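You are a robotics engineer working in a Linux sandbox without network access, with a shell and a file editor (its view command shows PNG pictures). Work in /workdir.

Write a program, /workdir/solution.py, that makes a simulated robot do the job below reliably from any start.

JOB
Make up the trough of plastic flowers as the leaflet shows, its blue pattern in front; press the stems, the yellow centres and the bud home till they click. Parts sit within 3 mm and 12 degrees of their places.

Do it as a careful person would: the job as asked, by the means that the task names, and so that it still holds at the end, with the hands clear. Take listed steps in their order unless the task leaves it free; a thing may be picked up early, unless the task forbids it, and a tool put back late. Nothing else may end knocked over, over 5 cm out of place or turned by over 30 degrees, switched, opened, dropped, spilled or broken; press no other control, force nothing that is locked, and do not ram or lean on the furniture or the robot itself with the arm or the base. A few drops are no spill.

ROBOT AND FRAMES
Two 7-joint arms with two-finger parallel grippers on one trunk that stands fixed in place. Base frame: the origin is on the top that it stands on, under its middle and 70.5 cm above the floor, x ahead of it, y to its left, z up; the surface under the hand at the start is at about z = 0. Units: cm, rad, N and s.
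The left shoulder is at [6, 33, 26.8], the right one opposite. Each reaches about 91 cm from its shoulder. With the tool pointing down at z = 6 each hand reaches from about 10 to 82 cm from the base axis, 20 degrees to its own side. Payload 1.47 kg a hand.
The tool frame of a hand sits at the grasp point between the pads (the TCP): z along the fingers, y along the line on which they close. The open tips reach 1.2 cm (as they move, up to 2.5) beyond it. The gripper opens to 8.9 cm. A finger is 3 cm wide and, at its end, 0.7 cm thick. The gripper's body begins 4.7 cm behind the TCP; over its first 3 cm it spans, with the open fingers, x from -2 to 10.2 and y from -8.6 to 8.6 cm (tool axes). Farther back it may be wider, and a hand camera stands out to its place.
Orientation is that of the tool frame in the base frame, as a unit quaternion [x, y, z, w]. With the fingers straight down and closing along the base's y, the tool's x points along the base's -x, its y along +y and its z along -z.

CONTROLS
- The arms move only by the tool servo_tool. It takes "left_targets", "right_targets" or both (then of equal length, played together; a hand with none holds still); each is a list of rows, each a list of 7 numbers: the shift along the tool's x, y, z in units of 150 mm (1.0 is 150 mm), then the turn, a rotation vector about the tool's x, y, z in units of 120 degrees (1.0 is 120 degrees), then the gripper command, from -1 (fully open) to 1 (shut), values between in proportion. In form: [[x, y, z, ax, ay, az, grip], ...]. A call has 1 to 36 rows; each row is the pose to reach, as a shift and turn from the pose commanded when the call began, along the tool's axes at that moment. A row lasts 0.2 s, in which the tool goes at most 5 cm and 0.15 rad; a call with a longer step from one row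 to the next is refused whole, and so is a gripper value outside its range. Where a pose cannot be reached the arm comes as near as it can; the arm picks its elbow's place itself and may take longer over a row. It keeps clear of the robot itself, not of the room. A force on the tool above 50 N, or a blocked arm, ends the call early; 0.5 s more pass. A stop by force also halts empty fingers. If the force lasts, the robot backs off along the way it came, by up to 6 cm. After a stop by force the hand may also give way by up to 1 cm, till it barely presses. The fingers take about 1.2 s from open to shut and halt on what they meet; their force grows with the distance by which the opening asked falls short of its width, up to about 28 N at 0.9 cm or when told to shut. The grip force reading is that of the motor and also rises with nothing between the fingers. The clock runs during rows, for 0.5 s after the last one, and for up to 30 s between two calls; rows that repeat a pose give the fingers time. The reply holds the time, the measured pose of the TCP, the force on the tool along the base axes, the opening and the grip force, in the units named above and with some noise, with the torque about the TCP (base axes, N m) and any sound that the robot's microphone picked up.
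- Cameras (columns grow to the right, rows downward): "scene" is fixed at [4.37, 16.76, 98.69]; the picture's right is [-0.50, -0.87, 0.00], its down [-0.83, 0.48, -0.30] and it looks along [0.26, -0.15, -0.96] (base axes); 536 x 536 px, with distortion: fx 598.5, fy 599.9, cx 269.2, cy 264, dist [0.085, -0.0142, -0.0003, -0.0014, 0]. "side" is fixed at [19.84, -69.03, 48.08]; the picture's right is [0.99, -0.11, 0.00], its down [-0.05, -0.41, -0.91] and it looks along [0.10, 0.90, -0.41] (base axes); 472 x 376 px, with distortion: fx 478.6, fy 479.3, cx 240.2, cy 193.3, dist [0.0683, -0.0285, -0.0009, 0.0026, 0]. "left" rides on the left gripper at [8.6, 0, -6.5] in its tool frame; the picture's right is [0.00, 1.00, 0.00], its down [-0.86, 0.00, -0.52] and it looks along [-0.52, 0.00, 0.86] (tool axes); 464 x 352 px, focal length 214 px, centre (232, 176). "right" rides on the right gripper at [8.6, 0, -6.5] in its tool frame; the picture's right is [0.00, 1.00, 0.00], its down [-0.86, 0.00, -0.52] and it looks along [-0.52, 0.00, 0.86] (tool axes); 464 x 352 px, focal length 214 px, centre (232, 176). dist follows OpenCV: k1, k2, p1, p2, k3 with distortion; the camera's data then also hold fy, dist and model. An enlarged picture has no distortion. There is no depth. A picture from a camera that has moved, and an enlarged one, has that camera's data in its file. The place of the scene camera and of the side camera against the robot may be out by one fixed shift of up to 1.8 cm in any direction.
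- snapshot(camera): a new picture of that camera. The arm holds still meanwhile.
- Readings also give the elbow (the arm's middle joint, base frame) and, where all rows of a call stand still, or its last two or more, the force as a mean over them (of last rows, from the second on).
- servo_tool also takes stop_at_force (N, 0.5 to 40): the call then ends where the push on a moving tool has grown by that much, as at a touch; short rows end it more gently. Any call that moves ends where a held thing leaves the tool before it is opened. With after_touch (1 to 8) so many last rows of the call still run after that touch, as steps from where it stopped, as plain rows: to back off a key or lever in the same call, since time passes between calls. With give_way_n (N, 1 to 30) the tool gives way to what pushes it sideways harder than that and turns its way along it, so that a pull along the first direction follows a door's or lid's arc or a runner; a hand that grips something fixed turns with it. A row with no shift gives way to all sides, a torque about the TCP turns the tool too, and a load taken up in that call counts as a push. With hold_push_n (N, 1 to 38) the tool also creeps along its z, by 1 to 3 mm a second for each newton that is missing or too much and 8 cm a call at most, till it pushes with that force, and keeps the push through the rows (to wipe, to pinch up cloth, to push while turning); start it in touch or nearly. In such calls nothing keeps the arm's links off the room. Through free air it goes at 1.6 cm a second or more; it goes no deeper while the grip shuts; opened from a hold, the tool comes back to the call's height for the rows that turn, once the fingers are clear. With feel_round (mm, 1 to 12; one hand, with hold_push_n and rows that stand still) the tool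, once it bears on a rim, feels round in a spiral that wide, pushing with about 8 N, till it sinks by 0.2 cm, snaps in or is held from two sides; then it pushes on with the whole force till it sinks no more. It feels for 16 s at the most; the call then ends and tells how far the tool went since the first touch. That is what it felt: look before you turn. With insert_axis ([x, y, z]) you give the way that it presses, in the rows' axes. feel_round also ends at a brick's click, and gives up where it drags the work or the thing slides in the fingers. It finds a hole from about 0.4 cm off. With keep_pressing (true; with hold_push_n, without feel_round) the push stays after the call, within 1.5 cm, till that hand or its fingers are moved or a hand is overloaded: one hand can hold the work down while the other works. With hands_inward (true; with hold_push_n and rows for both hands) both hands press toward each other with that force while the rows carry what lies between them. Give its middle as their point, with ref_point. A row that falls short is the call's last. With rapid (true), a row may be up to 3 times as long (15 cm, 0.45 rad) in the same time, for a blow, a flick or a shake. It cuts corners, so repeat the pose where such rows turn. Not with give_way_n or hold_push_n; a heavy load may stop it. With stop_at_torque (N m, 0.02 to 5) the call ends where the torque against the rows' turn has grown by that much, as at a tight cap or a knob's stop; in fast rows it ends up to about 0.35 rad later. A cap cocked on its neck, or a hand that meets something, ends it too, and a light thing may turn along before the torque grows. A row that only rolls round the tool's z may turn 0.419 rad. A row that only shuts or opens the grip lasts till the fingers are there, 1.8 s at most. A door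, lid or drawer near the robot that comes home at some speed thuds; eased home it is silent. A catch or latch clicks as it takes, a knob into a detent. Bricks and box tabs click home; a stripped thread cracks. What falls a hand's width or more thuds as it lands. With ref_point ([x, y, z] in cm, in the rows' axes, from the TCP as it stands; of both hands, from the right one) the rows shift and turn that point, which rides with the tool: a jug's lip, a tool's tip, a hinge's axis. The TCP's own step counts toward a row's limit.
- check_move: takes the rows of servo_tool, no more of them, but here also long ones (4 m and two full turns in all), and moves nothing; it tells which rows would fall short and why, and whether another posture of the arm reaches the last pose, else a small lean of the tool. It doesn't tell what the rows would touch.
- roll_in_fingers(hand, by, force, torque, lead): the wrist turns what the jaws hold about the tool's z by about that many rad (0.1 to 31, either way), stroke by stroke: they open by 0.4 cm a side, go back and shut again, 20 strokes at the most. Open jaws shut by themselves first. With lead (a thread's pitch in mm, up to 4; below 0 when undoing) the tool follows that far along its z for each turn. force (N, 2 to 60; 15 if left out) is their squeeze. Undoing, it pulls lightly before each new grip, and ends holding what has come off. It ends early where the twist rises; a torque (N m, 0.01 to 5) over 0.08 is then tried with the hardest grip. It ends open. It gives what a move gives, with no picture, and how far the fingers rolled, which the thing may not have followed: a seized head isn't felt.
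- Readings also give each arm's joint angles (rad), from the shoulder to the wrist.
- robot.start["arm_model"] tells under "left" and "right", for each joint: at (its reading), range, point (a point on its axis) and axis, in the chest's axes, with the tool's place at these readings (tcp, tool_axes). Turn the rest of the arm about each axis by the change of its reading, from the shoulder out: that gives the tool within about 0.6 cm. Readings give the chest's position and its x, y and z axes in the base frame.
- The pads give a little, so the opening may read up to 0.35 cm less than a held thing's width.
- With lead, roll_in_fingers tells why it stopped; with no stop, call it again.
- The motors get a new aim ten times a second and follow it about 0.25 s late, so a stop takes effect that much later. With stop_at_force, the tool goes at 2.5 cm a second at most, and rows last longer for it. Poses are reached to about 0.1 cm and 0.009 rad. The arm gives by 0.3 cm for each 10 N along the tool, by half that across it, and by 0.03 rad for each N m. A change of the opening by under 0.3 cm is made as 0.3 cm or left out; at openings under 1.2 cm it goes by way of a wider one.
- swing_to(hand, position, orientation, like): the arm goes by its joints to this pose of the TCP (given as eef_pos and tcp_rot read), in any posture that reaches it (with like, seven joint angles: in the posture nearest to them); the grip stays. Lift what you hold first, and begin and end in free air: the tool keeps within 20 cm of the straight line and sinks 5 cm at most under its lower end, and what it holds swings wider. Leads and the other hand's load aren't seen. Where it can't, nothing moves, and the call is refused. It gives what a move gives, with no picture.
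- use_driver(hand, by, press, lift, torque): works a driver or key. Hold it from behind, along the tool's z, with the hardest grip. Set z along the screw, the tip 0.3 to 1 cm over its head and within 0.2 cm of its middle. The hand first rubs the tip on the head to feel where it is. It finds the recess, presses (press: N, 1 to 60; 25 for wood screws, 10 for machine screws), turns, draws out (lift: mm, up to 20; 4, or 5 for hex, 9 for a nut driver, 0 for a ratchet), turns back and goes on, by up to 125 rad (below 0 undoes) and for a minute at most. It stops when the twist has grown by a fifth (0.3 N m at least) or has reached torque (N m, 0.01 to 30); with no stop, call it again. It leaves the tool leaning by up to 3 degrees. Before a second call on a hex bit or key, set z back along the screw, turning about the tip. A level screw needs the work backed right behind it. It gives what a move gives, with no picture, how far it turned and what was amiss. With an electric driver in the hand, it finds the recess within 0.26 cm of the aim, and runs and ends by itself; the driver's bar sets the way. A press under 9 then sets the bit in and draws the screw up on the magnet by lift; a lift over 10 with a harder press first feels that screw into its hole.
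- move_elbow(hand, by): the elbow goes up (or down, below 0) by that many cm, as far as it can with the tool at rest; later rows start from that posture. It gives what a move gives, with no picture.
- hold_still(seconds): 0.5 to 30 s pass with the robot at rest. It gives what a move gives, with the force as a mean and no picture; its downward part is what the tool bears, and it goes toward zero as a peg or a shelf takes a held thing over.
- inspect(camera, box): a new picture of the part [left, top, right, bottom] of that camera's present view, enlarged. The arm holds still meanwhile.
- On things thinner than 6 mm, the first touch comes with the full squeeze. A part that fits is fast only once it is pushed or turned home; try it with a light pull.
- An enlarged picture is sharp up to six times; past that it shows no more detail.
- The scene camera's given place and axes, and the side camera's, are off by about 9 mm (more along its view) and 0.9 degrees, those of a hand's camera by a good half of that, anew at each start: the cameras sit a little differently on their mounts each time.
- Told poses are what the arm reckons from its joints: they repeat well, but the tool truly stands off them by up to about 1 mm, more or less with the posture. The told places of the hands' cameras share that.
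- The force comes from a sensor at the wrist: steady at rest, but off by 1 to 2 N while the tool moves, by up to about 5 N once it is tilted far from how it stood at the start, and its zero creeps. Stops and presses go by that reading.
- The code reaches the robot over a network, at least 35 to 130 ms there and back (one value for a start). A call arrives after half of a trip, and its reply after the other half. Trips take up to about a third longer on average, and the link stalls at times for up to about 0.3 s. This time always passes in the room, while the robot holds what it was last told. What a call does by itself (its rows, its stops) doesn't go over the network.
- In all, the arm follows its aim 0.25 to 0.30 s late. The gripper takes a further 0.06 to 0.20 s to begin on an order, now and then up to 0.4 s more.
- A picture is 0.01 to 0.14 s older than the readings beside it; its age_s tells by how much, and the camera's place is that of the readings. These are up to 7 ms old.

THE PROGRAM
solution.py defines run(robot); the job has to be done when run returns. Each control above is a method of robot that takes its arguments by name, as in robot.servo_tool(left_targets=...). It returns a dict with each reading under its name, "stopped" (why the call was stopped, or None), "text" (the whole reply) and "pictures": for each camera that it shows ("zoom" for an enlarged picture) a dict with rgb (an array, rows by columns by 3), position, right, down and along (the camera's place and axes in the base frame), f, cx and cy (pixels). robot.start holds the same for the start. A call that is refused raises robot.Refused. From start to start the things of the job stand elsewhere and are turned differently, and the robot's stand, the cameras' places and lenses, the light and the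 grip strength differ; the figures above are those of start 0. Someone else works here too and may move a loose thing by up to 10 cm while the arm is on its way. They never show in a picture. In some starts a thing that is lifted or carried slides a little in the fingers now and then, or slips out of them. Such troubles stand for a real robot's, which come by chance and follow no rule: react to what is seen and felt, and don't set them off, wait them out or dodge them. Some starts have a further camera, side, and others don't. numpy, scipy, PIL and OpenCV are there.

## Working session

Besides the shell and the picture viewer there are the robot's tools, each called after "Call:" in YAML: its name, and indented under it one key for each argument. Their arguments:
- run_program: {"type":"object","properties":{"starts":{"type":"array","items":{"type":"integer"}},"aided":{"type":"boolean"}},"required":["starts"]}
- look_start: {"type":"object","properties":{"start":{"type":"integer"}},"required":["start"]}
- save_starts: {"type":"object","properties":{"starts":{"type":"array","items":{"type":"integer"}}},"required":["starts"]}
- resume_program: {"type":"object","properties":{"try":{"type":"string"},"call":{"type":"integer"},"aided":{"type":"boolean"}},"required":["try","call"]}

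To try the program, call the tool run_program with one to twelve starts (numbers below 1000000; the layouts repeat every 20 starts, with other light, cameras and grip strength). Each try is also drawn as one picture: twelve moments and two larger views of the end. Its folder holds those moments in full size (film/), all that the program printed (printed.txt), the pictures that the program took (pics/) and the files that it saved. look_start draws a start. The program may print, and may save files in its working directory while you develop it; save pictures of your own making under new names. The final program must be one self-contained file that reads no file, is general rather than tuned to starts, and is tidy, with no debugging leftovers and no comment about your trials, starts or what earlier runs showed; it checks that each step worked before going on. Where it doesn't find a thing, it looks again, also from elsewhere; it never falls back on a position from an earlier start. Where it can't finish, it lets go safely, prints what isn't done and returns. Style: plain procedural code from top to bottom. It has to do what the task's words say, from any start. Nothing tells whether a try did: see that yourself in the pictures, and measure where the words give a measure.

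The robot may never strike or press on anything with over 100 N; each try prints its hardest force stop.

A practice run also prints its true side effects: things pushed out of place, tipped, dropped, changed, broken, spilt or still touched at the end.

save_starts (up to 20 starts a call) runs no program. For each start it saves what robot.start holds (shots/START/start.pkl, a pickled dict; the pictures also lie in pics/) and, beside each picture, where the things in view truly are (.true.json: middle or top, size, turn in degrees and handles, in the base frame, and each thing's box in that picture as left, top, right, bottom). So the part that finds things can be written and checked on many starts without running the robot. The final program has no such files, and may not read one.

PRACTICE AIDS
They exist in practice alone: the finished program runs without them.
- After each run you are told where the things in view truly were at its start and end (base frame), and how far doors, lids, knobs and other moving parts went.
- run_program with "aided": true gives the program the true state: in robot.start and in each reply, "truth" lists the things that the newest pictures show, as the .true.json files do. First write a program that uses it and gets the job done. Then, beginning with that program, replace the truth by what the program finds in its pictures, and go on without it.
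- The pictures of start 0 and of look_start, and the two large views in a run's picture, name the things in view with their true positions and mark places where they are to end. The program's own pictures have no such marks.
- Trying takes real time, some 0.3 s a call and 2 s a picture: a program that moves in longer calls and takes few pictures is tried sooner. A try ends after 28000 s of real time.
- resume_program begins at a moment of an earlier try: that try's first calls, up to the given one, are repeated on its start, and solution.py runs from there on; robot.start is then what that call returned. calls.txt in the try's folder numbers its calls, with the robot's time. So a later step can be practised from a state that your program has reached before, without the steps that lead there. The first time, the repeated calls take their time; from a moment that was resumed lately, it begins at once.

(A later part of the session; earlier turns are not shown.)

```bash
cd /workdir && cat dev/log.py dev/t11.py dev/mkx.sh dev/ed.py dev/lib.py; cat dev/mock.py
```

```text
import pickle,time
LOG=[];_order=order
def order(control,**a):
    try: r=_order(control,**a)
    except Trouble as e:
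        say('REFUSED',str(e)[:330],*([joints_now(a['hand']),np.array(a['like'])] if 'like' in a else []));raise
    extra=[l for l in r.get('text','').split('\n') if l and not l.startswith(('left_','right_','chest','time','left joints','right joints','heard','picture','zoom'))]
    if control=='swing_to' and (r['stopped'] or abs(joints_now(a['hand'])-a['like']).max()>0.25): say('SWING',r['stopped'],joints_now(a['hand']),np.array(a['like']))
    extra=[l for l in extra if 'hardest' not in l and 'so far' not in l]
    if control=='check_move' and 'short' in r['text']: say('CHECK',r['text'][:200],tool(list(a)[0][:-8])[:3,3])
    if control=='swing_to': NOW['swings']=NOW.get('swings',0)+1
    if control=='servo_tool' and extra and not (r['stopped'] and 'force' in r['stopped'] and 'stop_at_force' in a): say('TEXT',r['stopped'],str(extra)[:260])
    if any(l.startswith('heard') for l in r.get('text','').split('\n')): say([l for l in r['text'].split('\n') if l.startswith('heard')])
    if control in('snapshot','inspect'):
        d=dict(list(r['pictures'].values())[0] if control=='snapshot' else r['pictures']['zoom']);d['tag']=NOW.get('tag','');d['hand']=a['camera']
        d['read']={k:v for k,v in NOW['read'].items() if k not in('pictures','text','truth','arm_model')}
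        d['jpg']=cv2.imencode('.jpg',d.pop('rgb'),[1,97,cv2.IMWRITE_JPEG_SAMPLING_FACTOR,cv2.IMWRITE_JPEG_SAMPLING_FACTOR_444])[1];LOG.append(d)
    return r
def dump(): pickle.dump(LOG,open('log.pkl','wb'))
def attempt(f,*a,**k):
    try: f(*a,**k);return True
    except Trouble as e: print('FAIL',str(e)[:200])
def brief(tag,hand):
    r=NOW['read'];extra=[l for l in r['text'].split('\n') if l and not l.startswith(('left_','right_','chest','time','left joints','right joints','stopped in'))]
    print(tag,round(r['time'],1),np.array(r[hand+'_eef_pos']),'F',np.array(r[hand+'_contact_force']),'gap',round(r[hand+'_finger_gap'],2),r[hand+'_grasp_force'],(r['stopped'] or '')[:40],extra or '')
def watch(hand,P,dist,yaw,lean,up=-8.):
    R=downward(yaw,lean);a=np.radians(31.2+up);pose=shifted(R,np.array(P)-carry(R,[8.6,0,-6.5]+dist*np.array([-np.sin(a),0,np.cos(a)])))
    if hand_room([pose],carried_balls(hand),surroundings(hand,all_but()))[0]<1: raise Trouble('no room')
    go_to(hand,[pose])
np.set_printoptions(suppress=True,linewidth=200,precision=2)
NOTES=open('notes.txt','w') if __import__('os').getcwd()!='/workdir' else None
VIEWS=[]
def say(*a): print(f"{NOW['read']['time']:.0f}",*a,file=NOTES,flush=True)
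def _lean(P): return round(np.degrees(np.arctan2(P[2,0],-P[2,2])))
def _yaw(P): return round(np.degrees(np.arctan2(P[0,1],-P[1,1])))%360
def _shot(tag,views,form,pose,old):
    ims=[]
    for v in views:
        im=np.ascontiguousarray(np.clip(v['smooth'][:,:,::-1],0,255).astype(np.uint8))
        if 'blind' in v: im[::3,::3][v['blind'][::3,::3]>0]=(255,0,0)
        for u in pixels(v,carry(pose,outline(v,form,pose,160)[0]))[0]: cv2.circle(im,tuple(np.round(u*8).astype(int).tolist()),6,(255,255,255),-1,cv2.LINE_AA,3)
        cv2.putText(im,f"{NOW['read']['time']:.0f} {tag}",(3,14),0,0.5,(0,255,255),1);ims.append(im)
    for k,im in enumerate(ims): cv2.imwrite(f"n_{NOW['read']['time']:06.1f}_{tag.split()[0]}_{k}.jpg",im)
    VIEWS.append(dict(tag=tag,time=NOW['read']['time'],n=len(LOG),pose=pose,old=old,things=[{k:v for k,v in t.items()} for t in THINGS],load={h:ARMS[h]['load'] and dict(ARMS[h]['load']) for h in HANDS}))
def note(what,*a):
    if what in('examine','pin','holes','grasp'):
        t,pose,share,views=a[:4];tag=f"{what}-{t['kind']} s{share:.2f}"
        if pose is None: say(tag);return
        m=SHAPES[t['kind']]['middle'] if what!='pin' else SHAPES[t['kind']]['height']*UP
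        if what=='grasp': m=0*m
        d=carry(pose,m)-carry(t['pose'],m);r=np.degrees(Rotation.from_matrix(pose[:3,:3]@t['pose'][:3,:3].T).as_rotvec())
        say(tag,carry(pose,m),'d',d,'r',r.round(0),f"T{tilt(pose):.0f}" if what=='examine' else f"gap {opening(views[0]['hand'])}" if what=='grasp' else '');_shot(tag,views,a[4] if len(a)>4 else SHAPES[t['kind']],pose,t['pose'])
    elif what=='grip':
        h,p,t=a;say('GRIP',t['kind'],t['colour'],h,f"c{p['cost']:.0f} lean {_lean(tool(h))} yaw {_yaw(tool(h))} w{p['hold']['width']:.2f} gap {opening(h)} F{NOW['read'][h+'_grasp_force']}",force(h),'off',(tool(h)-p['way'][0])[:3,3],'seat' if p['direct'] else 'stage')
    elif what=='thread':
        h,o,left,entry,aim=a;say('thread',o,f'left {left:.2f} entry {entry:.2f} lean {_lean(aim)} yaw {_yaw(aim)}','off',(tool(h)-aim)[:2,3],force(h))
    elif what=='push':
        h,s,b,n,c=a;say('push',n,c,force(h),(tool(h)-s)[:3,3])
    elif what=='down':
        h,t=a;say('down',t['pose'][:3,3],f'lean {_lean(tool(h))} yaw {_yaw(tool(h))}',force(h))
    elif what=='seat':
        t,g=a;o=inv(g)@t['pose'];say('SEAT',t['kind'],t['hole'],o[:3,3],f"T{tilt(o):.0f} spin {wrapped(heading(o),SHAPES[t['kind']]['period']):.0f}",t.get('clicked'))
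    else: say(what,*a)
def finish():
    LOG.append(dict(tag='end',arms={h:(ARMS[h]['mount'],ARMS[h].get('cast')) for h in HANDS},bench=NOW.get('bench'),views=VIEWS,things=THINGS,first=NOW.get('first')));dump()
import traceback,copy
def run(robot):
    NOW.update(robot=robot, read=robot.start, settled=True, clicks=0, whim=0., barred=set(), chance=np.random.default_rng(0))
    try:
        get_ready();NOW['first']=copy.deepcopy(THINGS);say('missing',missing())
        for line in LEAFLET:
            if not do_line(line): break
        for h in HANDS: park(h)
        say('END swings',NOW.get('swings'))
    except Exception: say(traceback.format_exc()[-600:]);print(traceback.format_exc()[-200:])
    finally: finish()
#!/bin/bash
cd /workdir; cat src/*.py dev/log.py dev/$1.py > solution.py; python -m py_compile solution.py
def sub(p,*pairs):
    p='/workdir/'+p;s=open(p).read()
    for a,b in zip(pairs[::2],pairs[1::2]):
        assert s.count(a)==1,(p,a,s.count(a));s=s.replace(a,b)
    open(p,'w').write(s)
def cut(p,a,b,new):
    p='/workdir/'+p;s=open(p).read();i=s.index(a);j=s.index(b,i+1) if b else len(s);open(p,'w').write(s[:i]+new+s[j:])
import sys,os,pickle,json,time
os.chdir('/workdir')
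def load_src(*names):
    for n in names: exec(compile(open(f'src/{n}.py').read(),n,'exec'),globals())
import glob
load_src(*[os.path.basename(f)[:-3] for f in sorted(glob.glob('src/*.py'))])
np.set_printoptions(suppress=True,linewidth=200,precision=3)
CAL={'left':([-0.137,0.599,-0.192],[-0.289,0.195,-0.317]),'right':([-0.548,0.447,0.88],[-0.203,-0.086,-0.054])}
def setup(n=0):
    st=pickle.load(open(f'shots/{n}/start.pkl','rb'));NOW['read']=st;read_arms(st)
    for h in HANDS:
        ARMS[h]['cast']=colour_cast(st['pictures'][h]['rgb'])
        if n==0: ARMS[h]['mount']=frame(LENS[:3,:3].T@CAL[h][0],Rotation.from_rotvec(np.radians(CAL[h][1])).as_matrix())
    return st
def V(d):
    if 'rgb' not in d: d['rgb']=cv2.imdecode(d['jpg'],1)
    NOW['read']=d['read'];return as_view(d,d['hand'])
def draw(view,form,pose,colour=None,others=(),k=1.0,gam=0.8,text=''):
    im=(255*(np.clip(view['smooth'][:,:,::-1],0,255)/255)**gam).astype(np.uint8);im=cv2.resize(im,None,fx=k,fy=k,interpolation=cv2.INTER_CUBIC)
    pts=carry(pose,outline(view,form,pose,600)[0])
    if len(pts):
        fr=in_sight(view,pts,others)
        for u,f in zip(pixels(view,pts)[0],fr): cv2.circle(im,tuple(np.round(((u+.5)*k-.5)*8).astype(int).tolist()),4,(255,255,255) if f else (255,0,0),-1,cv2.LINE_AA,3)
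    cv2.putText(im,text,(3,14),0,0.5,(0,255,255),1)
    return im
def sheet(ims,cols,out='dev/v.png'):
    H=max(i.shape[0] for i in ims);W=max(i.shape[1] for i in ims)
    ims=[np.pad(i,((0,H-i.shape[0]),(0,W-i.shape[1]),(0,0))) for i in ims]
    while len(ims)%cols: ims.append(ims[0]*0)
    cv2.imwrite(out,np.vstack([np.hstack(ims[j:j+cols]) for j in range(0,len(ims),cols)]))
def ps(p): return f"{p[:3,3]} tilt {tilt(p):.1f} hd {heading(p):.1f}"
def truth(n):
    d={}
    for f in glob.glob(f'shots/{n}/pics/*.true.json'):
        for t in json.load(open(f))['things']: d[(t['name'],tuple(t['centre']))]=t
    return list(d.values())
def true_bench(n):
    t=[t for t in truth(n) if t['name']=='long green stem'][0]['centre'];return np.array([t[0]-13.5,t[1]+2.5])
def setup(n=0):
    st=pickle.load(open(f'shots/{n}/start.pkl','rb'));NOW['read']=st;read_arms(st);NOW['bench']=frame([*true_bench(n),0])
    for h in HANDS:
        ARMS[h]['cast']=colour_cast(st['pictures'][h]['rgb']);ARMS[h]['view']=as_view(st['pictures'][h],h)
        if n==0: ARMS[h]['mount']=frame(LENS[:3,:3].T@MIX[h][0],Rotation.from_rotvec(np.radians(MIX[h][1])).as_matrix())
    return st
MIX={'left':([-0.094,0.567,-0.048],[-0.402,0.253,-0.485]),'right':([-0.517,0.302,0.951],[-0.248,0.145,0.015])}
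def survey_log(n):
    setup(n%20);L=pickle.load(open(sorted(glob.glob(f'runs/01[789]_start{n}/log.pkl'))[-1],'rb'))
    for h in HANDS: ARMS[h]['mount'],ARMS[h]['cast']=L[-1][h]
    vs=[V(d) for d in L[:-1]];NOW['unknown']=[]
    return vs,[vs[k] for k in(1,4,6,8,12,15,17,19)]
DEBUG=1
def replay(run):
    """log of a run: returns (pictures, end); call at(entry) to restore the things"""
    d=run if '/' in str(run) else os.path.dirname(sorted(glob.glob(f'runs/*_start{run}/log.pkl'))[-1])
    n=int(d.split('start')[-1]);setup(n%20);L=pickle.load(open(d+'/log.pkl','rb'));E=L[-1]
    for h in HANDS: ARMS[h]['mount'],ARMS[h]['cast']=E['arms'][h]
    NOW.update(bench=E['bench'],unknown=[],clicks=0,whim=0.,chance=np.random.default_rng(0))
    NOW['barred']=set();choose_parking()
    return L[:-1],E
def surroundings0(hand):
    import copy
    return surroundings(hand,[])
def at(L,e,count):
    THINGS[:]=[dict(t) for t in e['things']]
    for h in HANDS:
        ARMS[h]['load']=None
        if e['load'][h]: ARMS[h]['load']=next(t for t in THINGS if t['kind']==e['load'][h]['kind'] and np.allclose(t['pose'],e['load'][h]['pose']))
    return [V(d) for d in L[e['n']-count:e['n']]]
def note(*a): pass
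"""Kinematic stand-in with a flat-colour renderer, for dry runs: mock.py start [seed]"""
import sys,pickle,runpy,numpy as np,os,glob,json,cv2,time
from scipy.spatial.transform import Rotation as Rot
os.chdir('/workdir')
G=runpy.run_path(os.environ.get('SOL','solution.py'))['run'].__globals__
for k in 'frame turned shifted inv carry unit tilt heading SHAPES LENS postures tip_reach pads brick lathe HOLES hand_balls apart PIN wrapped'.split(): globals()[k]=G[k]
N=int(sys.argv[1]);rng=np.random.default_rng(int(sys.argv[2]) if len(sys.argv)>2 else N)
st=pickle.load(open(f'shots/{N}/start.pkl','rb'))
T={}
for f in glob.glob(f'shots/{N}/pics/*.true.json'):
    for t in json.load(open(f))['things']: T[(t['name'],tuple(t['centre']))]=t
T=list(T.values());c=[t for t in T if t['name']=='long green stem'][0]['centre'];B=frame([c[0]-13.5,c[1]+2.5,0])
RGB=dict(green=(70,135,60),red=(190,45,45),pink=(215,100,160),orange=(225,120,40),yellow=(225,195,50),white=(215,215,210),wood=(175,152,112),dark=(40,42,40),black=(20,20,20),line=(130,125,105),ring=(78,76,68),table=(48,56,52))
def ground(P):
    q=carry(inv(B),P);return np.where((abs(q[...,0]-3)<14.5)&(abs(q[...,1])<27),.8,0)
def rest(kind,pose):
    P=carry(pose,SHAPES[kind]['cloud']);return shifted(pose,[0,0,(ground(P)-P[:,2]).max()])
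W=[]
def add(kind,colour,pose): W.append(dict(kind=kind,colour=colour,pose=pose));return W[-1]
add('rack','wood',B@frame([13.5,0,.8]))
for k,y in(('medium',7.5),('short',2.5),('long',-2.5),('bud',-7.5)): add(k,'green',B@frame([13.5,y,.8]))
for t in T:
    n=t['name'];kind=[k for k in('trough','leaf','calyx','large','small','centre','stem') if k in n][0]
    if kind=='stem': continue
    col=[k for k in('red','pink','orange','yellow','white') if k in n] or ['green']
    s=-1 if t['centre'][0]<B[0,3] else 1
    R=turned('y',s*t['tilt'])@turned('z',t['yaw']) if kind!='centre' else turned('z',t['yaw'])@turned('y',90)
    if kind=='leaf' and t['tilt']: R=turned('z',t['yaw'])@turned('x',t['tilt'])
    w=add(kind,col[0],rest(kind,frame(t['centre'])@R@frame(-SHAPES[kind]['middle'])))
    if kind=='trough': TR=w
EXTRA=pickle.load(open('dev/extra.pkl','rb')).get(N,[]) if os.path.exists('dev/extra.pkl') else []
for P in EXTRA: add('centre','yellow',P)
while sum(w['kind']=='centre' for w in W)<3:
    p=np.r_[B[:2,3]+rng.uniform([-16,-15],[-7,18]),1]
    pts=np.vstack([carry(w['pose'],SHAPES[w['kind']]['cloud']) for w in W])
    if np.linalg.norm(pts[:,:2]-p[:2],axis=1).min()>2 and np.hypot(p[0]-6,p[1]-33)>10 and p[0]>11 and abs(p[0]-B[0,3]+11.5)>1.2: add('centre','yellow',rest('centre',frame(p)@turned('z',rng.uniform(0,360))@turned('y',90)@frame([0,0,-1])))
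def tris(pieces,size=9):
    t=np.vstack([p[f] for p,f in pieces]);out=[]
    while len(t):
        l=np.linalg.norm(t-np.roll(t,1,1),axis=2);k=l.argmax(1);ar=np.linalg.norm(np.cross(t[:,1]-t[:,0],t[:,2]-t[:,0]),axis=1);big=(l.max(1)>size)
        out.append(t[~big&(ar>1e-5)]);t=t[big&(ar>1e-3)];k=k[big&(ar>1e-3)];i=np.arange(len(t));a,b,c=t[i,k],t[i,k-1],t[i,k-2];m=(a+b)/2
        t=np.r_[np.stack([a,m,c],1),np.stack([m,b,c],1)]
    return np.vstack(out)
MESH={k:[(tris(v['pieces'],2.5),None,0)] for k,v in SHAPES.items() if k not in('trough','board')}
MESH['rack']=[(tris(brick(2,9.5,0,3),2),None,-1)]
tt=tris(SHAPES['trough']['pieces'],2);soil=abs(tt[:,:,2]-6.2).max(1)<.01
MESH['trough']=[(tt[~soil],None,-.5),(tt[soil],'wood',-1.2)]+[(tris(lathe([(a,0),(b,0)]))+h,c,.2) for h in HOLES for a,b,c in((.01,.52,'black'),(.52,.62,'line'),(.62,.8,'ring'))]
MESH['bud'].append((tris(lathe([(0.8, 15.93), (0.98, 16.64), (0.81, 17.62), (0.19, 18.54), (0.01, 18.54)])),'white',0))
MOUNT={h:frame(rng.normal(0,.35,3),Rot.from_rotvec(rng.normal(0,.005,3)).as_matrix()) for h in('left','right')}
class Mock:
    Refused=type('Refused',(Exception,),{})
    def __init__(s):
        s.start=st;s.r={k:v for k,v in st.items() if k not in('pictures','arm_model')};s.held={'left':None,'right':None};s.pics=0;s.calls=0
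        s.P={h:frame(st[h+'_eef_pos'],Rot.from_quat(st[h+'_tcp_rot']).as_matrix()) for h in s.held};s.cmd=dict(s.P);s.gap={h:8.87 for h in s.held};s.F={h:0 for h in s.held};s.warned=set()
    def reply(s,stopped=None,text=''):
        s.calls+=1;r=dict(s.r,stopped=stopped,text=text)
        for h,P in s.P.items():
            r[h+'_eef_pos']=list(P[:3,3].round(2));r[h+'_tcp_rot']=list(Rot.from_matrix(P[:3,:3]).as_quat().round(3));r[h+'_finger_gap']=s.gap[h];r[h+'_contact_force']=[0,0,s.F[h]];r[h+'_grasp_force']=20. if s.held[h] else 0.1
        return r
    def warn(s,t):
        if t[:30] not in s.warned: s.warned.add(t[:30]);print('   MOCK',round(s.r['time']),t)
    def put(s,h,P,like,swing=0):
        Q=postures(h,P,960) if swing else G['led'](h,like,[P])
        if not swing and (G['spare'](Q,G['ARMS'][h]['range']).min()<0 or apart(G['tool_at'](h,Q[0]),P)[0]>.1): s.warn(f'LIMIT {h} {P[:3,3]} {Q[0].round(2)}')
        if not len(Q): s.warn(f'UNREACHABLE {h} {P[:3,3]}');return
        q=Q[np.argmin(((Q-like)**2).sum(1))];s.r[h+'_joint angles']=list(q);s.P[h]=P
        if abs(q-like).max()>.7: s.warn(f'JUMP {h} {P[:3,3]}')
        if s.held[h]: s.held[h]['pose']=P@s.held[h]['g']
    def swing_to(s,hand,position,orientation,like=None):
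        s.cmd[hand]=frame(position,Rot.from_quat(orientation).as_matrix());s.put(hand,s.cmd[hand],np.array(like),1);s.r['time']+=3;return s.reply()
    def slip(s,hand):
        w=s.held[hand]
        if w and rng.random()<float(os.environ.get('SLIP',0)):
            s.held[hand]=None;s.gap[hand]=.1;R=[turned('z',0),turned('x',180)][rng.random()<float(os.environ.get('FLIP',0))] if w['kind'] in('leaf','calyx','large','small') else turned('y',90)
            while 1:
                w['pose']=rest(w['kind'],frame(np.r_[B[:2,3]+rng.uniform([-14,-22],[14,22]),1])@turned('z',rng.uniform(0,360))@R@frame(-SHAPES[w['kind']]['middle']))
                if G['cKDTree'](s.pts(w)[:,:2]).query(carry(w['pose'],SHAPES[w['kind']]['cloud'])[:,:2])[0].min()>.3: break
            print('   MOCK slip',w['kind'],w['pose'][:3,3],round(tilt(w['pose'])))
    def pts(s,*but): return np.vstack([carry(w['pose'],SHAPES[w['kind']]['cloud']) for w in W if not any(w is b for b in but)])
    def floor(s,w,pose):
        """height of the origin at which w comes to rest straight below, and what it sits on"""
        k=w['kind'];o=pose[:3,3]
        if tilt(pose)<8:
            if k in('short','medium','long','bud'):
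                for hole in carry(TR['pose'],HOLES):
                    if np.linalg.norm(hole[:2]-o[:2])<.2: return hole[2]-2.5+(0 if w.get('snapped') else .14),'hole'
            for u in W:
                if u['kind'] in('short','medium','long') and u is not w and tilt(u['pose'])<8 and k!='trough':
                    d=np.linalg.norm(u['pose'][:2,3]-o[:2]);top=u['pose'][2,3]+SHAPES[u['kind']]['height']
                    if d<.14 or (d<.4 and o[2]<top-.3):
                        if k=='leaf': return u['pose'][2,3]+4.06,u
                        return top-PIN+dict(calyx=0,large=1.16,small=1.76,centre=2.36 if w.get('snapped') else 2.5)[k],u
                    if d<.9 and o[2]>top-.3: return top,'pin top'
        return rest(k,pose)[2,3],None
    def depth(s,h,P):
        w=s.held[h]
        if w: pose=P@w['g'];return s.floor(w,pose)[0]-pose[2,3],w
        if s.gap[h]<.3:
            tip=carry(P,[0,0,tip_reach(0)])
            for u in W:
                if u['kind'] in('short','medium','long','bud','centre') and tilt(u['pose'])<8 and np.linalg.norm(u['pose'][:2,3]-tip[:2])<.8 and 0<u['pose'][2,3]+SHAPES[u['kind']]['height']-tip[2]<4 and not(u['kind']!='centre' and any(v['kind']=='centre' and np.linalg.norm(v['pose'][:2,3]-tip[:2])<.8 for v in W)): return u['pose'][2,3]+SHAPES[u['kind']]['height']-tip[2],u
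        return -1,None
    def servo_tool(s,left_targets=None,right_targets=None,stop_at_force=None,**kw):
        stopped=None;text=''
        for h,rows in(('left',left_targets),('right',right_targets)):
            if rows is None: continue
            assert 1<=len(rows)<=36
            P0=s.cmd[h];last=np.zeros(7);F0=s.F[h]
            for row in map(np.array,rows):
                assert np.linalg.norm((row-last)[:3])*15<=5.001 and np.linalg.norm((row-last)[3:6])*2.0944<=0.15 and abs(row[6])<=1,((row-last)*[15,15,15,2.09,2.09,2.09,1],row,len(rows));last=row
                P=s.cmd[h]=P0@frame(row[:3]*15,Rot.from_rotvec(row[3:6]*2.0944).as_matrix());s.r['time']+=.2
                d,w=s.depth(h,P)
                if d*13>float(os.environ.get('SNAP',20)) and not w.get('snapped') and s.floor(w,w['pose'])[1] is not None and w['kind'] in('short','medium','long','bud','centre'):
                    w['snapped']=True;text='heard: snap'
                    if not s.held[h]: w['pose']=shifted(w['pose'],[0,0,-.14])
                    d,w=s.depth(h,P)
                s.F[h]=max(d,0)*13;s.put(h,shifted(P,[0,0,max(d,0)]),np.array(s.r[h+'_joint angles']))
                if stop_at_force and s.F[h]-F0>stop_at_force: stopped='the force';break
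            want=min((1-row[6])*4.45,8.87);w=s.held[h]
            if w and want>s.gap[h]+.05:
                s.held[h]=None;z,on=s.floor(w,w['pose']);fall=w['pose'][2,3]-z;w['pose']=shifted(w['pose'],[0,0,-fall]);s.F[h]=0;s.cmd[h]=s.P[h]
                if on is None and (tilt(w['pose'])<100 and w['kind'] in('leaf','calyx','large','small') or tilt(w['pose'])<36): w['pose']=rest(w['kind'],frame(w['pose'][:3,3])@turned('z',heading(w['pose'])))
                if fall>3.2 or on=='pin top': s.warn(f"DROP {w['kind']} {fall:.1f} {on if not isinstance(on,dict) else ''}")
                w=None
            if not w:
                for u in W:
                    q=carry(inv(s.P[h])@u['pose'],SHAPES[u['kind']]['cloud']);tip=tip_reach(want)
                    q=q[(abs(q[:,0])<1.45)&(q[:,2]<tip-.1)&(q[:,2]>tip-4)&(abs(q[:,1])<s.gap[h]/2+.1)]
                    if len(q)>3 and np.ptp(q[:,1])>want and want<s.gap[h]:
                        u['g']=shifted(inv(s.P[h])@u['pose'],[0,-(q[:,1].max()+q[:,1].min())/2,0]);s.held[h]=u;u['pose']=s.P[h]@u['g'];want=np.ptp(q[:,1]);break
                s.gap[h]=want
            b=hand_balls(s.gap[h]);p=carry(s.P[h],b[:,:3]);room=min((G['cKDTree'](s.pts(s.held[h])).query(p)[0]-b[:,3]).min(),(p[:,2]-b[:,3]-ground(p)).min())
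            if room<-.08 and s.gap[h]>.3: s.warn(f'TOUCH {h} {s.P[h][:3,3]} {room:.2f}')
            s.r['time']+=.5
            if len(rows)>12 and not stop_at_force: s.slip(h)
        return s.reply(stopped,text)
    def check_move(s,**k): return dict(text='every row is in reach')
    def hold_still(s,seconds): s.r['time']+=seconds;return s.reply()
    def render(s,h,box):
        s.pics+=1;k=min(464/(box[2]-box[0]),352/(box[3]-box[1]));size=(round((box[2]-box[0])*k),round((box[3]-box[1])*k));f=213.5*k;c=(np.array([232,176])-box[:2])*k
        told=s.P[h]@LENS;E=inv(told@MOUNT[h]);im=np.full((size[1]*2,size[0]*2,3),RGB['table'],np.uint8)
        def paint(items):
            t=np.vstack([i[0] for i in items]);col=np.vstack([np.tile(RGB[i[1]],(len(i[0]),1)) for i in items]);bias=np.concatenate([np.full(len(i[0]),i[2]) for i in items])
            n=unit(np.cross(t[:,1]-t[:,0],t[:,2]-t[:,0]));col=col*(.65+.35*abs(n[:,2:]));q=carry(E,t);ok=q[:,:,2].min(1)>1;q,col,bias=q[ok],col[ok],bias[ok]
            u=(q[:,:,:2]/q[:,:,2:]*f+c)*2-.5;ok=(u.max(1)>0).all(1)&(u.min(1)<np.array(size)*2).all(1);d=np.linalg.norm(q.mean(1),axis=1)-bias
            u=np.round(np.clip(u,-1e5,1e5)*16).astype(np.int32)
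            for i in np.flatnonzero(ok)[np.argsort(-d[ok])]: cv2.fillConvexPoly(im,u[i],col[i].tolist(),shift=4)
        paint([(carry(B,BT),'wood',0)])
        paint([(carry(w['pose'],t),c_ or w['colour'],b) for w in W for t,c_,b in MESH[w['kind']]]+[(carry(s.P[h],tris(pads(s.gap[h])['pieces'],1.5)),'dark',0)])
        im=cv2.GaussianBlur(cv2.resize(im,size,interpolation=cv2.INTER_AREA).astype(np.float32),(0,0),.6)+rng.normal(0,2,(*size[::-1],3))
        im=np.clip(im,0,255).astype(np.uint8)
        if os.environ.get('PICS'): cv2.imwrite(f'/tmp/mock_{s.pics:03d}.png',im[:,:,::-1])
        return dict(rgb=im,position=told[:3,3],right=told[:3,0],down=told[:3,1],along=told[:3,2],f=f,cx=c[0],cy=c[1])
    def inspect(s,camera,box):
        assert 0<=box[0]<box[2]<=464 and 0<=box[1]<box[3]<=352,box
        return dict(pictures=dict(zoom=s.render(camera,box)))
    def snapshot(s,camera): return dict(pictures={camera:s.render(camera,[0,0,464,352]) if camera in s.P else st['pictures'][camera]})
BT=tris(SHAPES['board']['pieces'],8)
for h in MOUNT: print('   MOCK mount',h,LENS[:3,:3]@MOUNT[h][:3,3],np.degrees(Rot.from_matrix(MOUNT[h][:3,:3]).as_rotvec()))
os.makedirs(f'/tmp/mock{N}',exist_ok=True);os.chdir(f'/tmp/mock{N}');os.system('rm -f n_*');G['NOTES']=open('notes.txt','w');m=Mock();t=time.time();G['run'](m)
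bad=0
for w in W:
    if w['kind'] in('rack','trough'): continue
    z,on=m.floor(w,w['pose']);rel=inv(TR['pose'])@w['pose'];spin=wrapped(heading(rel)-60*(w['kind']=='leaf'),SHAPES[w['kind']]['period'])
    if on is None or abs(z-w['pose'][2,3])>.05 or abs(spin)>8 or (SHAPES[w['kind']]['period']==15 and not w.get('snapped')): bad+=1;print('   MOCK not home',w['kind'],w['colour'],rel[:3,3],round(spin))
print(f'MOCK start {N}: {bad} bad, robot time {m.r["time"]:.0f}, pics {m.pics}, calls {m.calls}, cpu {time.time()-t:.0f}, trough {TR["pose"][:3,3]} {heading(TR["pose"]):.0f}')
```

```bash
cd /workdir && cat dev/r10.py dev/r11.py dev/ov.py dev/t12.py dev/t13.py; ls runs; cat runs/028_start42/notes.txt | cut -c1-170 | tail -120
```

```text
exec(open('/workdir/dev/lib.py').read())
for run in sys.argv[1:]:
    L,E=replay(run);seen=set()
    for e in E['views']:
        if not e['tag'].startswith('grasp-') or e['n'] in seen: continue
        seen.add(e['n']);h=L[e['n']-1]['hand']
        first=[x for x in E['views'] if x['tag'].startswith('grasp-') and x['time']<=e['time'] and x['load'][h] and np.allclose(x['load'][h]['pose'],e['load'][h]['pose'])][0]
        v=at(L,e,1)[0];ld=ARMS[h]['load'];taken=first['old'];kind=ld['kind'];rod=kind in RODS
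        if rod: continue
        sq=np.clip(opening(h)/ld['width'],.7,1) if kind=='leaf' else 1
        form=dict(SHAPES[kind],points=carry(inv(taken)@frame(axes=np.diag([1,sq,1]))@taken,SHAPES[kind]['points']))
        down=-tool(h)[2,:3]*[1,0,1];pivot=inv(taken)@frame(carry(taken,GRIPS[kind][0]*UP))@turned('y',np.degrees(np.arctan2(down[0],down[2])))
        vs=[in_tool(blind_to(v,[t for t in all_but() if t['colour']==ld['colour']]))]
        out=[]
        for ae,S,stv in((0,.15,1e-4),(1,.15,.02),(1,.25,.02)):
            SHARP=S;kw=dict(doubt=(0.03,0.03 if kind in CLICKING else .1,.1,.5,3,8),pivot=pivot,stretch=stv,any_edge=ae,reaches=(.7,.5,.3,.2,.12,.08) if not ae else (.3,.3,.2,.12,.08))
            p,s=fit(form,ld['colour'],taken,vs,**kw)
            false=max(fit(form,ld['colour'],taken@pivot@frame(d*UP)@turned('y',w)@inv(pivot),vs,**kw)[1] for d,w in((-.7,0),(0,25),(0,-25)))
            d=(p-taken)[:3,3];r=np.degrees(Rotation.from_matrix(p[:3,:3]@taken[:3,:3].T).as_rotvec())
            out.append(f"{s:.2f}/{false:.2f} {d[0]:5.2f}{d[1]:5.2f}{d[2]:5.2f} {r[1]:3.0f}{r[2]:3.0f}")
        print(run[-2:],f"{e['time']:4.0f} {kind:6s} {ld['colour'][:3]}",' | '.join(out))
exec(open('/workdir/dev/lib.py').read())
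ims=[]
for run in sys.argv[1:]:
    L,E=replay(run)
    for e in E['views']:
        kind=e['tag'].split()[0][8:]
        if not e['tag'].startswith('examine-') or kind not in('small','large','centre','calyx','leaf') or e['old'][2,3]<7.5: continue
        vs=at(L,e,2);t=min((t for t in THINGS if t['kind']==kind),key=lambda t:np.linalg.norm(t['pose']-e['old']))
        if 'hole' not in t: continue
        tests=[(kind,t)]+[('small',None)]*(kind=='large')
        for k,tt in tests:
            g=seat(k,t['hole'])[0];others=points_of(all_but(tt) if tt else all_but());out=[]
            kw=dict(doubt=(.1,.1,.2,2,2,15),reaches=(.4,.3,.2,.12,.08),any_edge=True)
            for P in (g,g@turned('z',14),g@turned('z',-25),shifted(g,.7*UP)):
                p,s=fit(SHAPES[k],t['colour'],P,vs,others,**kw);o=inv(g)@p
                out.append(f"{s:.2f} xy{np.hypot(*o[:2,3]):.2f} z{o[2,3]:5.2f} T{tilt(o):.0f} {wrapped(heading(o),SHAPES[k]['period']):3.0f}")
            print(run[-2:],f"{e['time']:4.0f} {k:6s} {t['colour'][:3]}{' ' if tt else '!'}",' | '.join(out))
import sys,glob,cv2,numpy as np,re
# ov.py folder t0 t1 [cols] [scale] [regex]
d=sys.argv[1];d=d if '/' in d else sorted(glob.glob(f'/workdir/runs/*_start{d}'))[-1]
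t0,t1=float(sys.argv[2]),float(sys.argv[3]);cols=int(sys.argv[4]) if len(sys.argv)>4 else 3;sc=float(sys.argv[5]) if len(sys.argv)>5 else 1;rx=sys.argv[6] if len(sys.argv)>6 else ''
ims=[cv2.resize(cv2.imread(f),None,fx=sc,fy=sc,interpolation=cv2.INTER_AREA if sc<1 else cv2.INTER_CUBIC) for f in sorted(glob.glob(d+'/n_*.jpg')) if t0<=float(f.split('/n_')[1][:6])<=t1 and re.search(rx,f.split('/')[-1])]
H=max(i.shape[0] for i in ims);W=max(i.shape[1] for i in ims)
ims=[np.pad(i,((0,H-i.shape[0]),(0,W-i.shape[1]),(0,0))) for i in ims]
while len(ims)%cols: ims.append(ims[0]*0)
cv2.imwrite('/workdir/dev/v.png',np.vstack([np.hstack(ims[j:j+cols]) for j in range(0,len(ims),cols)]))
def run(robot):
    NOW.update(robot=robot, read=robot.start, settled=True, clicks=0)
    h='left';ARMS[h]=dict(gap=2.05-.55);P=tool(h)
    def show(tag):
        order('hold_still',seconds=.5);print(tag,(inv(P)@tool(h))[:3,3],force(h)@P[:3,:3],np.array(NOW['read'][h+'_torque'])@P[:3,:3],opening(h),NOW['read'][h+'_grasp_force'])
    show('start');order('inspect',camera=h,box=[150,130,310,290])
    for k in range(12):
        slide(h,-.15*UP);show(k)
        if k in(3,11): order('inspect',camera=h,box=[150,130,310,290])
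        if abs(force(h)).max()>14: break
    set_gap(h,2.5);show('open');order('inspect',camera=h,box=[150,130,310,290])
def run(robot):
    NOW.update(robot=robot, read=robot.start, settled=True, clicks=0, chance=np.random.default_rng(0))
    st=pickle.loads(bytes.fromhex('STATE'));ARMS.update(st);h='left';ARMS[h]['gap']=0
    print(joints_now(h),tool(h)[:3,3])
    def tr(q,tag):
        q=np.array(q);P=tool_at(h,q);q0=joints_now(h)
        try:
            r=_order('swing_to',hand=h,position=P[:3,3].tolist(),orientation=Rotation.from_matrix(P[:3,:3]).as_quat().tolist(),like=q.tolist());print(tag,'ok',P[:3,3],joints_now(h),abs(joints_now(h)-q).max().round(2),r['stopped'],r['time']);return True
        except Trouble as e: print(tag,'no',P[:3,3],str(e)[20:90])
    a=joints_now(h);g=np.array([0.88,-0.42,-0.06,2.03,-0.02,1.54,1.09])
    S=inv(tool(h))@tool_at(h,g)
    r=robot.check_move(left_targets=[[*(S[:3,3]/15),*(Rotation.from_matrix(S[:3,:3]).as_rotvec()/np.radians(120)),1]]);print({k:v for k,v in r.items() if k!='pictures'})
    for s in (1,.2,.4,.6,.8,.9,1): tr(a+(g-a)*s,s)
002_start1
003_start0
004_start0
005_start0
006_start15
007_start0
008_start0
009_start0
010_start0
011_start0
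012_start0
013_start0
014_start0
015_start0
016_start0
017_start21
017_start22
017_start24
017_start34
017_start35
017_start38
018_start20
018_start22
019_start20
019_start22
020_start20
020_start22
020_start23
020_start25
021_start23
022_start20
022_start23
022_start25
022_start26
023_start20
023_start23
023_start25
023_start26
024_start20
025_start20
026_start20
026_start21
027_start15
028_start40
028_start42
028_start43
028_start48
029_start42
1536 GRIP calyx green right c18 lean 30 yaw 185 w3.14 gap 2.85 F18.4 [0.5 0.3 0.5] off [-0.08 -0.01 -0.08] seat
1542 grasp-calyx s0.98 [-1.69 -0.01  2.88] d [-0.02  0.12 -0.  ] r [-2. -0.  3.] gap 2.85
1553 pin-long s0.99 [30.49 17.99 22.28] d [ 0.09 -0.11 -0.01] r [ 0.  0. -0.] 
1554 grasp-calyx s0.98 [-1.68 -0.01  2.86] d [ 0.01  0.   -0.01] r [-0. -0.  0.] gap 2.85
1563 thread (0, 0) left 0.01 entry 3.65 lean 30 yaw 148 off [-0.    0.03] [0.2 0.2 3.3]
1574 examine-calyx s0.93 [30.43 17.98 19.3 ] d [-0.06  0.01  0.09] r [-0. -1.  0.] T1
1574 SEAT calyx 1 [-0.01 -0.04  0.09] T1 spin 0 False
1592 TROUBLE the right arm has come into an awkward posture
1607 examine-large s0.94 [24.56 -4.82  1.88] d [ 0.    0.04 -0.05] r [-1. -0.  0.] T1
1614 GRIP large red right c3 lean 1 yaw 271 w5.72 gap 5.57 F13.8 [ 0.2 -0.3  1.2] off [0.01 0.03 0.08] seat
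1616 grasp-large s0.80 [0.01 0.03 3.18] d [-0.02  0.03  0.06] r [-0.  0.  0.] gap 5.57
1635 pin-short s1.00 [30.51 25.48 16.34] d [ 0.09 -0.08  0.09] r [-0.  0. -0.] 
1637 grasp-large s0.94 [-0.    0.03  3.21] d [-0.02  0.    0.02] r [ 0. -1. -0.] gap 5.5
1645 thread (0, 0) left -0.03 entry 2.49 lean 0 yaw 90 off [0.01 0.04] [-0.2  0.1  2.6]
1655 examine-large s0.93 [30.51 25.52 14.95] d [ 0.    0.06 -0.04] r [-2.  1.  1.] T2
1655 SEAT large 0 [-0.02 -0.03 -0.04] T2 spin 1 False
1701 examine-large s0.86 [42.49 -4.77  1.92] d [-0.07  0.1  -0.04] r [ 0.  0. -0.] T0
1707 GRIP large orange left c2 lean 0 yaw 91 w5.72 gap 5.57 F13.9 [1.1 0.4 3.2] off [ 0.01 -0.06  0.07] seat
1710 grasp-large s0.83 [0.1  0.04 3.16] d [0.03 0.03 0.05] r [0. 1. 1.] gap 5.57
1724 pin-medium s1.00 [30.41 10.5  19.29] d [ 0.01 -0.03  0.04] r [-0.  0. -0.] 
1725 grasp-large s0.68 [0.08 0.04 3.12] d [-0.01 -0.   -0.04] r [ 0. -1. -1.] gap 5.5
1734 thread (0, 0) left 0.05 entry 2.49 lean -1 yaw 90 off [0.04 0.  ] [0.9 0.4 0.9]
1744 examine-large s0.91 [30.4  10.45 17.87] d [-0.01 -0.07 -0.07] r [-1. -0. -0.] T1
1744 SEAT large 2 [ 0.1  -0.01 -0.07] T1 spin -0 False
1758 examine-large s0.92 [33.49 -4.78  1.9 ] d [-0.1   0.1  -0.13] r [-8. -3.  1.] T0
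1764 GRIP large pink left c3 lean 0 yaw 91 w5.72 gap 5.5 F12.9 [ 0.8 -0.1  0.7] off [-0.    0.01  0.08] seat
1767 grasp-large s0.88 [-0.01  0.01  3.18] d [-0.    0.01  0.06] r [0. 0. 0.] gap 5.5
1787 pin-long s0.97 [30.38 18.1  22.27] d [-0.11  0.11 -0.01] r [ 0.  0. -0.] 
1788 grasp-large s0.85 [-0.02  0.01  3.2 ] d [-0.01  0.    0.02] r [ 0. -1. -0.] gap 5.5
1796 thread (0, 0) left -0.05 entry 2.49 lean 0 yaw 329 off [0.01 0.03] [ 1.1 -0.5  1.2]
1807 examine-large s0.90 [30.35 18.13 20.84] d [-0.04  0.05 -0.09] r [0. 0. 0.] T0
1807 SEAT large 1 [-0.05 -0.04 -0.09] T0 spin 0 False
1824 examine-small s0.91 [19.16  5.55  1.7 ] d [-0.06  0.07 -0.03] r [-0.  0. -2.] T1
1831 GRIP small red left c8 lean 0 yaw 257 w3.98 gap 3.9 F16.6 [ 1.2 -0.1  0.4] off [-0.01  0.01 -0.01] seat
1834 grasp-small s0.79 [ 0.03 -0.    3.59] d [0.02 0.06 0.05] r [-0.  1.  1.] gap 3.9
1858 pin-short s1.00 [30.41 25.53 16.28] d [-0.09  0.06 -0.05] r [-0. -0. -0.] 
1859 grasp-small s0.90 [ 0.05 -0.01  3.58] d [ 0.01 -0.01 -0.01] r [ 0.  1. -0.] gap 3.9
1866 thread (0, 0) left -0.10 entry 0.89 lean -2 yaw 73 off [-0.02  0.02] [0.8 0.7 0.1]
1875 examine-small s0.00 [30.42 25.52 15.32] d [0. 0. 0.] r [0. 0. 0.] T0
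1875 SEAT small 0 [0. 0. 0.] T0 spin 0 False
1897 examine-small s0.86 [44.43  2.87  1.71] d [-0.12  0.15 -0.03] r [-1. -0. -1.] T0
1906 GRIP small orange left c7 lean 0 yaw 290 w3.98 gap 3.9 F16.3 [ 0.8 -0.1  0.1] off [-0.   -0.01  0.03] seat
1911 grasp-small s0.43 [ 0.25 -0.18  3.32] d [ 0.26 -0.12 -0.26] r [-0. 11. -5.] gap 3.9
1911 grasp-small s0.66 [-0.17 -0.    3.85] d [-0.17  0.06  0.27] r [ 0. -2.  1.] gap 3.9
1925 pin-medium s0.64 [30.36 10.55 19.28] d [-0.04  0.04 -0.01] r [-0.  0. -0.] 
1926 grasp-small s0.79 [-0.21  0.03  3.87] d [-0.04  0.03  0.02] r [ 0. -1.  1.] gap 3.9
1932 thread (0, 0) left 0.80 entry 1.29 lean 3 yaw 2 off [-0.05  0.01] [ 0.1 -0.5  0.2]
1937 thread (1, 0) left -0.03 entry 1.29 lean 3 yaw 2 off [-0.   -0.01] [ 0.8 -0.2  0.4]
1947 examine-small s0.00 [30.37 10.56 18.32] d [0. 0. 0.] r [0. 0. 0.] T0
1947 SEAT small 2 [0. 0. 0.] T0 spin 0 False
1965 examine-small s0.72 [34.15  2.58  1.71] d [-0.1   0.15 -0.03] r [-1. -0. -2.] T1
1973 GRIP small pink left c7 lean -14 yaw 283 w4.00 gap 3.9 F15.9 [ 1.3 -0.3  0.8] off [-0.02 -0.03  0.02] seat
1976 grasp-small s0.40 [0.96 0.07 3.28] d [ 0.03  0.01 -0.01] r [0. 1. 2.] gap 3.9
1976 grasp-small s0.60 [0.72 0.04 3.56] d [-0.21 -0.02  0.27] r [ 0. -2.  1.] gap 3.9
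1994 pin-long s0.96 [30.49 18.09 22.27] d [ 0.11 -0.01 -0.01] r [ 0. -0.  0.] 
1995 grasp-small s0.78 [0.7  0.03 3.59] d [-0.02 -0.01  0.03] r [-0. -0. -0.] gap 3.9
2001 thread (0, 0) left 0.63 entry 0.89 lean -13 yaw 180 off [ 0.05 -0.01] [1.3 0.  1. ]
2005 thread (1, 0) left 0.44 entry 0.89 lean -13 yaw 180 off [-0.01  0.01] [ 1.9 -0.1  0.4]
2009 thread (-1, 0) left 0.63 entry 0.89 lean -13 yaw 180 off [-0.01 -0.06] [ 0.6 -0.1  0.9]
2013 thread (0, 1) left 0.63 entry 0.89 lean -13 yaw 180 off [ 0.02 -0.  ] [ 0.7 -0.3  0.7]
2017 thread (0, -1) left 0.62 entry 0.89 lean -13 yaw 180 off [0.01 0.02] [1.  0.2 0.6]
2022 thread (2, 0) left -0.10 entry 0.89 lean -13 yaw 180 off [-0.01 -0.  ] [ 1.4 -0.3  0.5]
2033 examine-small s0.00 [30.49 18.08 21.31] d [0. 0. 0.] r [0. 0. 0.] T0
2033 SEAT small 1 [0. 0. 0.] T0 spin 0 False
2073 examine-centre s0.97 [20.35 35.13  1.63] d [-0.06 -0.2  -0.03] r [-2.  1. -0.] T89
2080 GRIP centre yellow left c44 lean 1 yaw 59 w1.61 gap 1.57 F27.9 [0.9 0.4 0.7] off [ 0.02 -0.01  0.01] stage
2083 grasp-centre s0.88 [-2.51  0.01  2.22] d [-0.    0.02  0.16] r [ 0.  1. -1.] gap 1.57
2118 down [23.08 38.04  0.82] lean 59 yaw 180 [1.1 0.3 0.5]
2146 examine-centre s1.04 [23.38 37.96  1.74] d [ 0.31 -0.08 -0.07] r [  2.  -1. 166.] T1
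2157 GRIP centre yellow left c14 lean -16 yaw 1 w1.61 gap 1.57 F28.2 [0.9 0.1 0.3] off [-0.01  0.01 -0.03] seat
2160 grasp-centre s0.98 [1.39 0.   3.34] d [0.01 0.   0.07] r [-0. -0. -1.] gap 1.57
2193 pin-short s1.00 [30.38 25.61 16.25] d [-0.03  0.07 -0.03] r [ 0. -0.  0.] 
2194 grasp-centre s0.96 [ 1.41 -0.    3.33] d [ 0.02 -0.   -0.01] r [-0.  1. -0.] gap 1.57
2200 thread (0, 0) left -0.13 entry 0.41 lean -16 yaw 314 off [-0.02  0.01] [0.9 0.  0. ]
2219 ['heard: snap']
2219 push 4 True [-0.3  0.9 17.5] [ 0.11 -0.04 -0.16]
2228 examine-centre s0.77 [30.43 25.45 16.03] d [ 0.05 -0.15  0.08] r [-5. -4.  6.] T6
2228 SEAT centre 0 [0.24 0.11 0.08] T6 spin 6 True
2268 examine-centre s0.78 [26.73 30.89  1.63] d [-0.07 -0.04 -0.03] r [ 3.  0. -2.] T91
2275 TROUBLE the fingers met something on their way to the centre
2380 trough [30.53 18.02  0.8 ] -90.00000000000001 20.7346134185791 [30.42 17.93  0.72]
2380 found [('centre', 'yellow', array([26.78, 30.92,  1.65]), 92)] []
2437 examine-centre s0.75 [26.74 30.9   1.63] d [-0.04 -0.02 -0.01] r [ 1.  0. -3.] T91
2444 TROUBLE the fingers met something on their way to the centre
2506 TROUBLE the right arm did not take up its posture
2532 SWING None [ 0.32 -0.04 -0.14  1.51  0.02  1.72 -0.85] [ 0.04 -0.04  0.13  1.5   0.03  1.72 -0.86]
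2532 TROUBLE the right arm did not take up its posture
2592 trough [30.53 18.02  0.8 ] -90.00000000000001 19.55117416381836 [30.42 17.93  0.72]
2592 found [('centre', 'yellow', array([26.82, 30.93,  1.64]), 89)] []
2636 examine-centre s0.96 [26.76 30.72  1.64] d [-0.06 -0.21 -0.  ] r [-0. -0. -2.] T89
2645 GRIP centre yellow left c55 lean -14 yaw 98 w1.61 gap 1.57 F28.5 [ 1.3 -0.2  0.3] off [ 0.06  0.05 -0.  ] stage
2650 grasp-centre s0.89 [-1.3   0.01  2.63] d [0.05 0.01 0.16] r [-0.  2. -0.] gap 1.57
2680 down [37.03 -2.22  0.82] lean 43 yaw 30 [ 1.1 -0.3  0.6]
2728 examine-centre s1.03 [36.95 -2.42  1.77] d [-0.08 -0.2  -0.05] r [  0.   0. -96.] T1
2737 GRIP centre yellow right c8 lean 0 yaw 353 w1.61 gap 1.6 F28.2 [0.4 0.  1.1] off [-0.01 -0.03 -0.07] seat
2740 grasp-centre s0.79 [-0.1   0.01  3.41] d [-0.11  0.01  0.04] r [-0. -4. -2.] gap 1.6
2760 pin-medium s0.99 [30.47 10.29 19.27] d [ 0.1  -0.26 -0.01] r [-0.  0.  0.] 
2761 grasp-centre s0.83 [-0.06  0.01  3.4 ] d [ 0.04  0.   -0.01] r [-0.  2.  3.] gap 1.57
2767 thread (0, 0) left -0.11 entry 0.42 lean 2 yaw 106 off [-0.02 -0.03] [0.6 0.5 1.2]
2781 ['heard: snap']
2781 push 3 True [-0.7 -1.4 13.6] [ 0.    0.04 -0.15]
2791 examine-centre s0.85 [30.53 10.34 19.07] d [0.06 0.05 0.1 ] r [ 1. -1.  1.] T1
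2791 SEAT centre 2 [-0.06  0.07  0.1 ] T1 spin 1 True
2791 TROUBLE no yellow centre is in sight and within reach
2791 TROUBLE no yellow centre is in sight and within reach
2850 trough [30.53 18.02  0.8 ] -90.00000000000001 19.472660064697266 [30.42 17.93  0.72]
2850 found [] []
2850 TROUBLE no yellow centre is in sight and within reach
2952 trough [30.53 18.02  0.8 ] -90.00000000000001 19.41696548461914 [30.42 17.93  0.72]
2952 found [] []
2952 TROUBLE no yellow centre is in sight and within reach
2969 SWING None [-0.24 -0.02 -0.07  1.04 -0.06  2.19 -1.8 ] [-0.53 -0.02  0.21  1.04 -0.05  2.19 -1.81]
2969 TROUBLE the left arm did not take up its posture
3060 trough [30.53 18.02  0.8 ] -90.00000000000001 19.46438217163086 [30.42 17.93  0.72]
3060 found [] []
3060 TROUBLE no yellow centre is in sight and within reach
3161 trough [30.53 18.02  0.8 ] -90.00000000000001 19.368633270263672 [30.42 17.93  0.72]
3161 found [] []
3161 TROUBLE no yellow centre is in sight and within reach
3191 END swings 150
```

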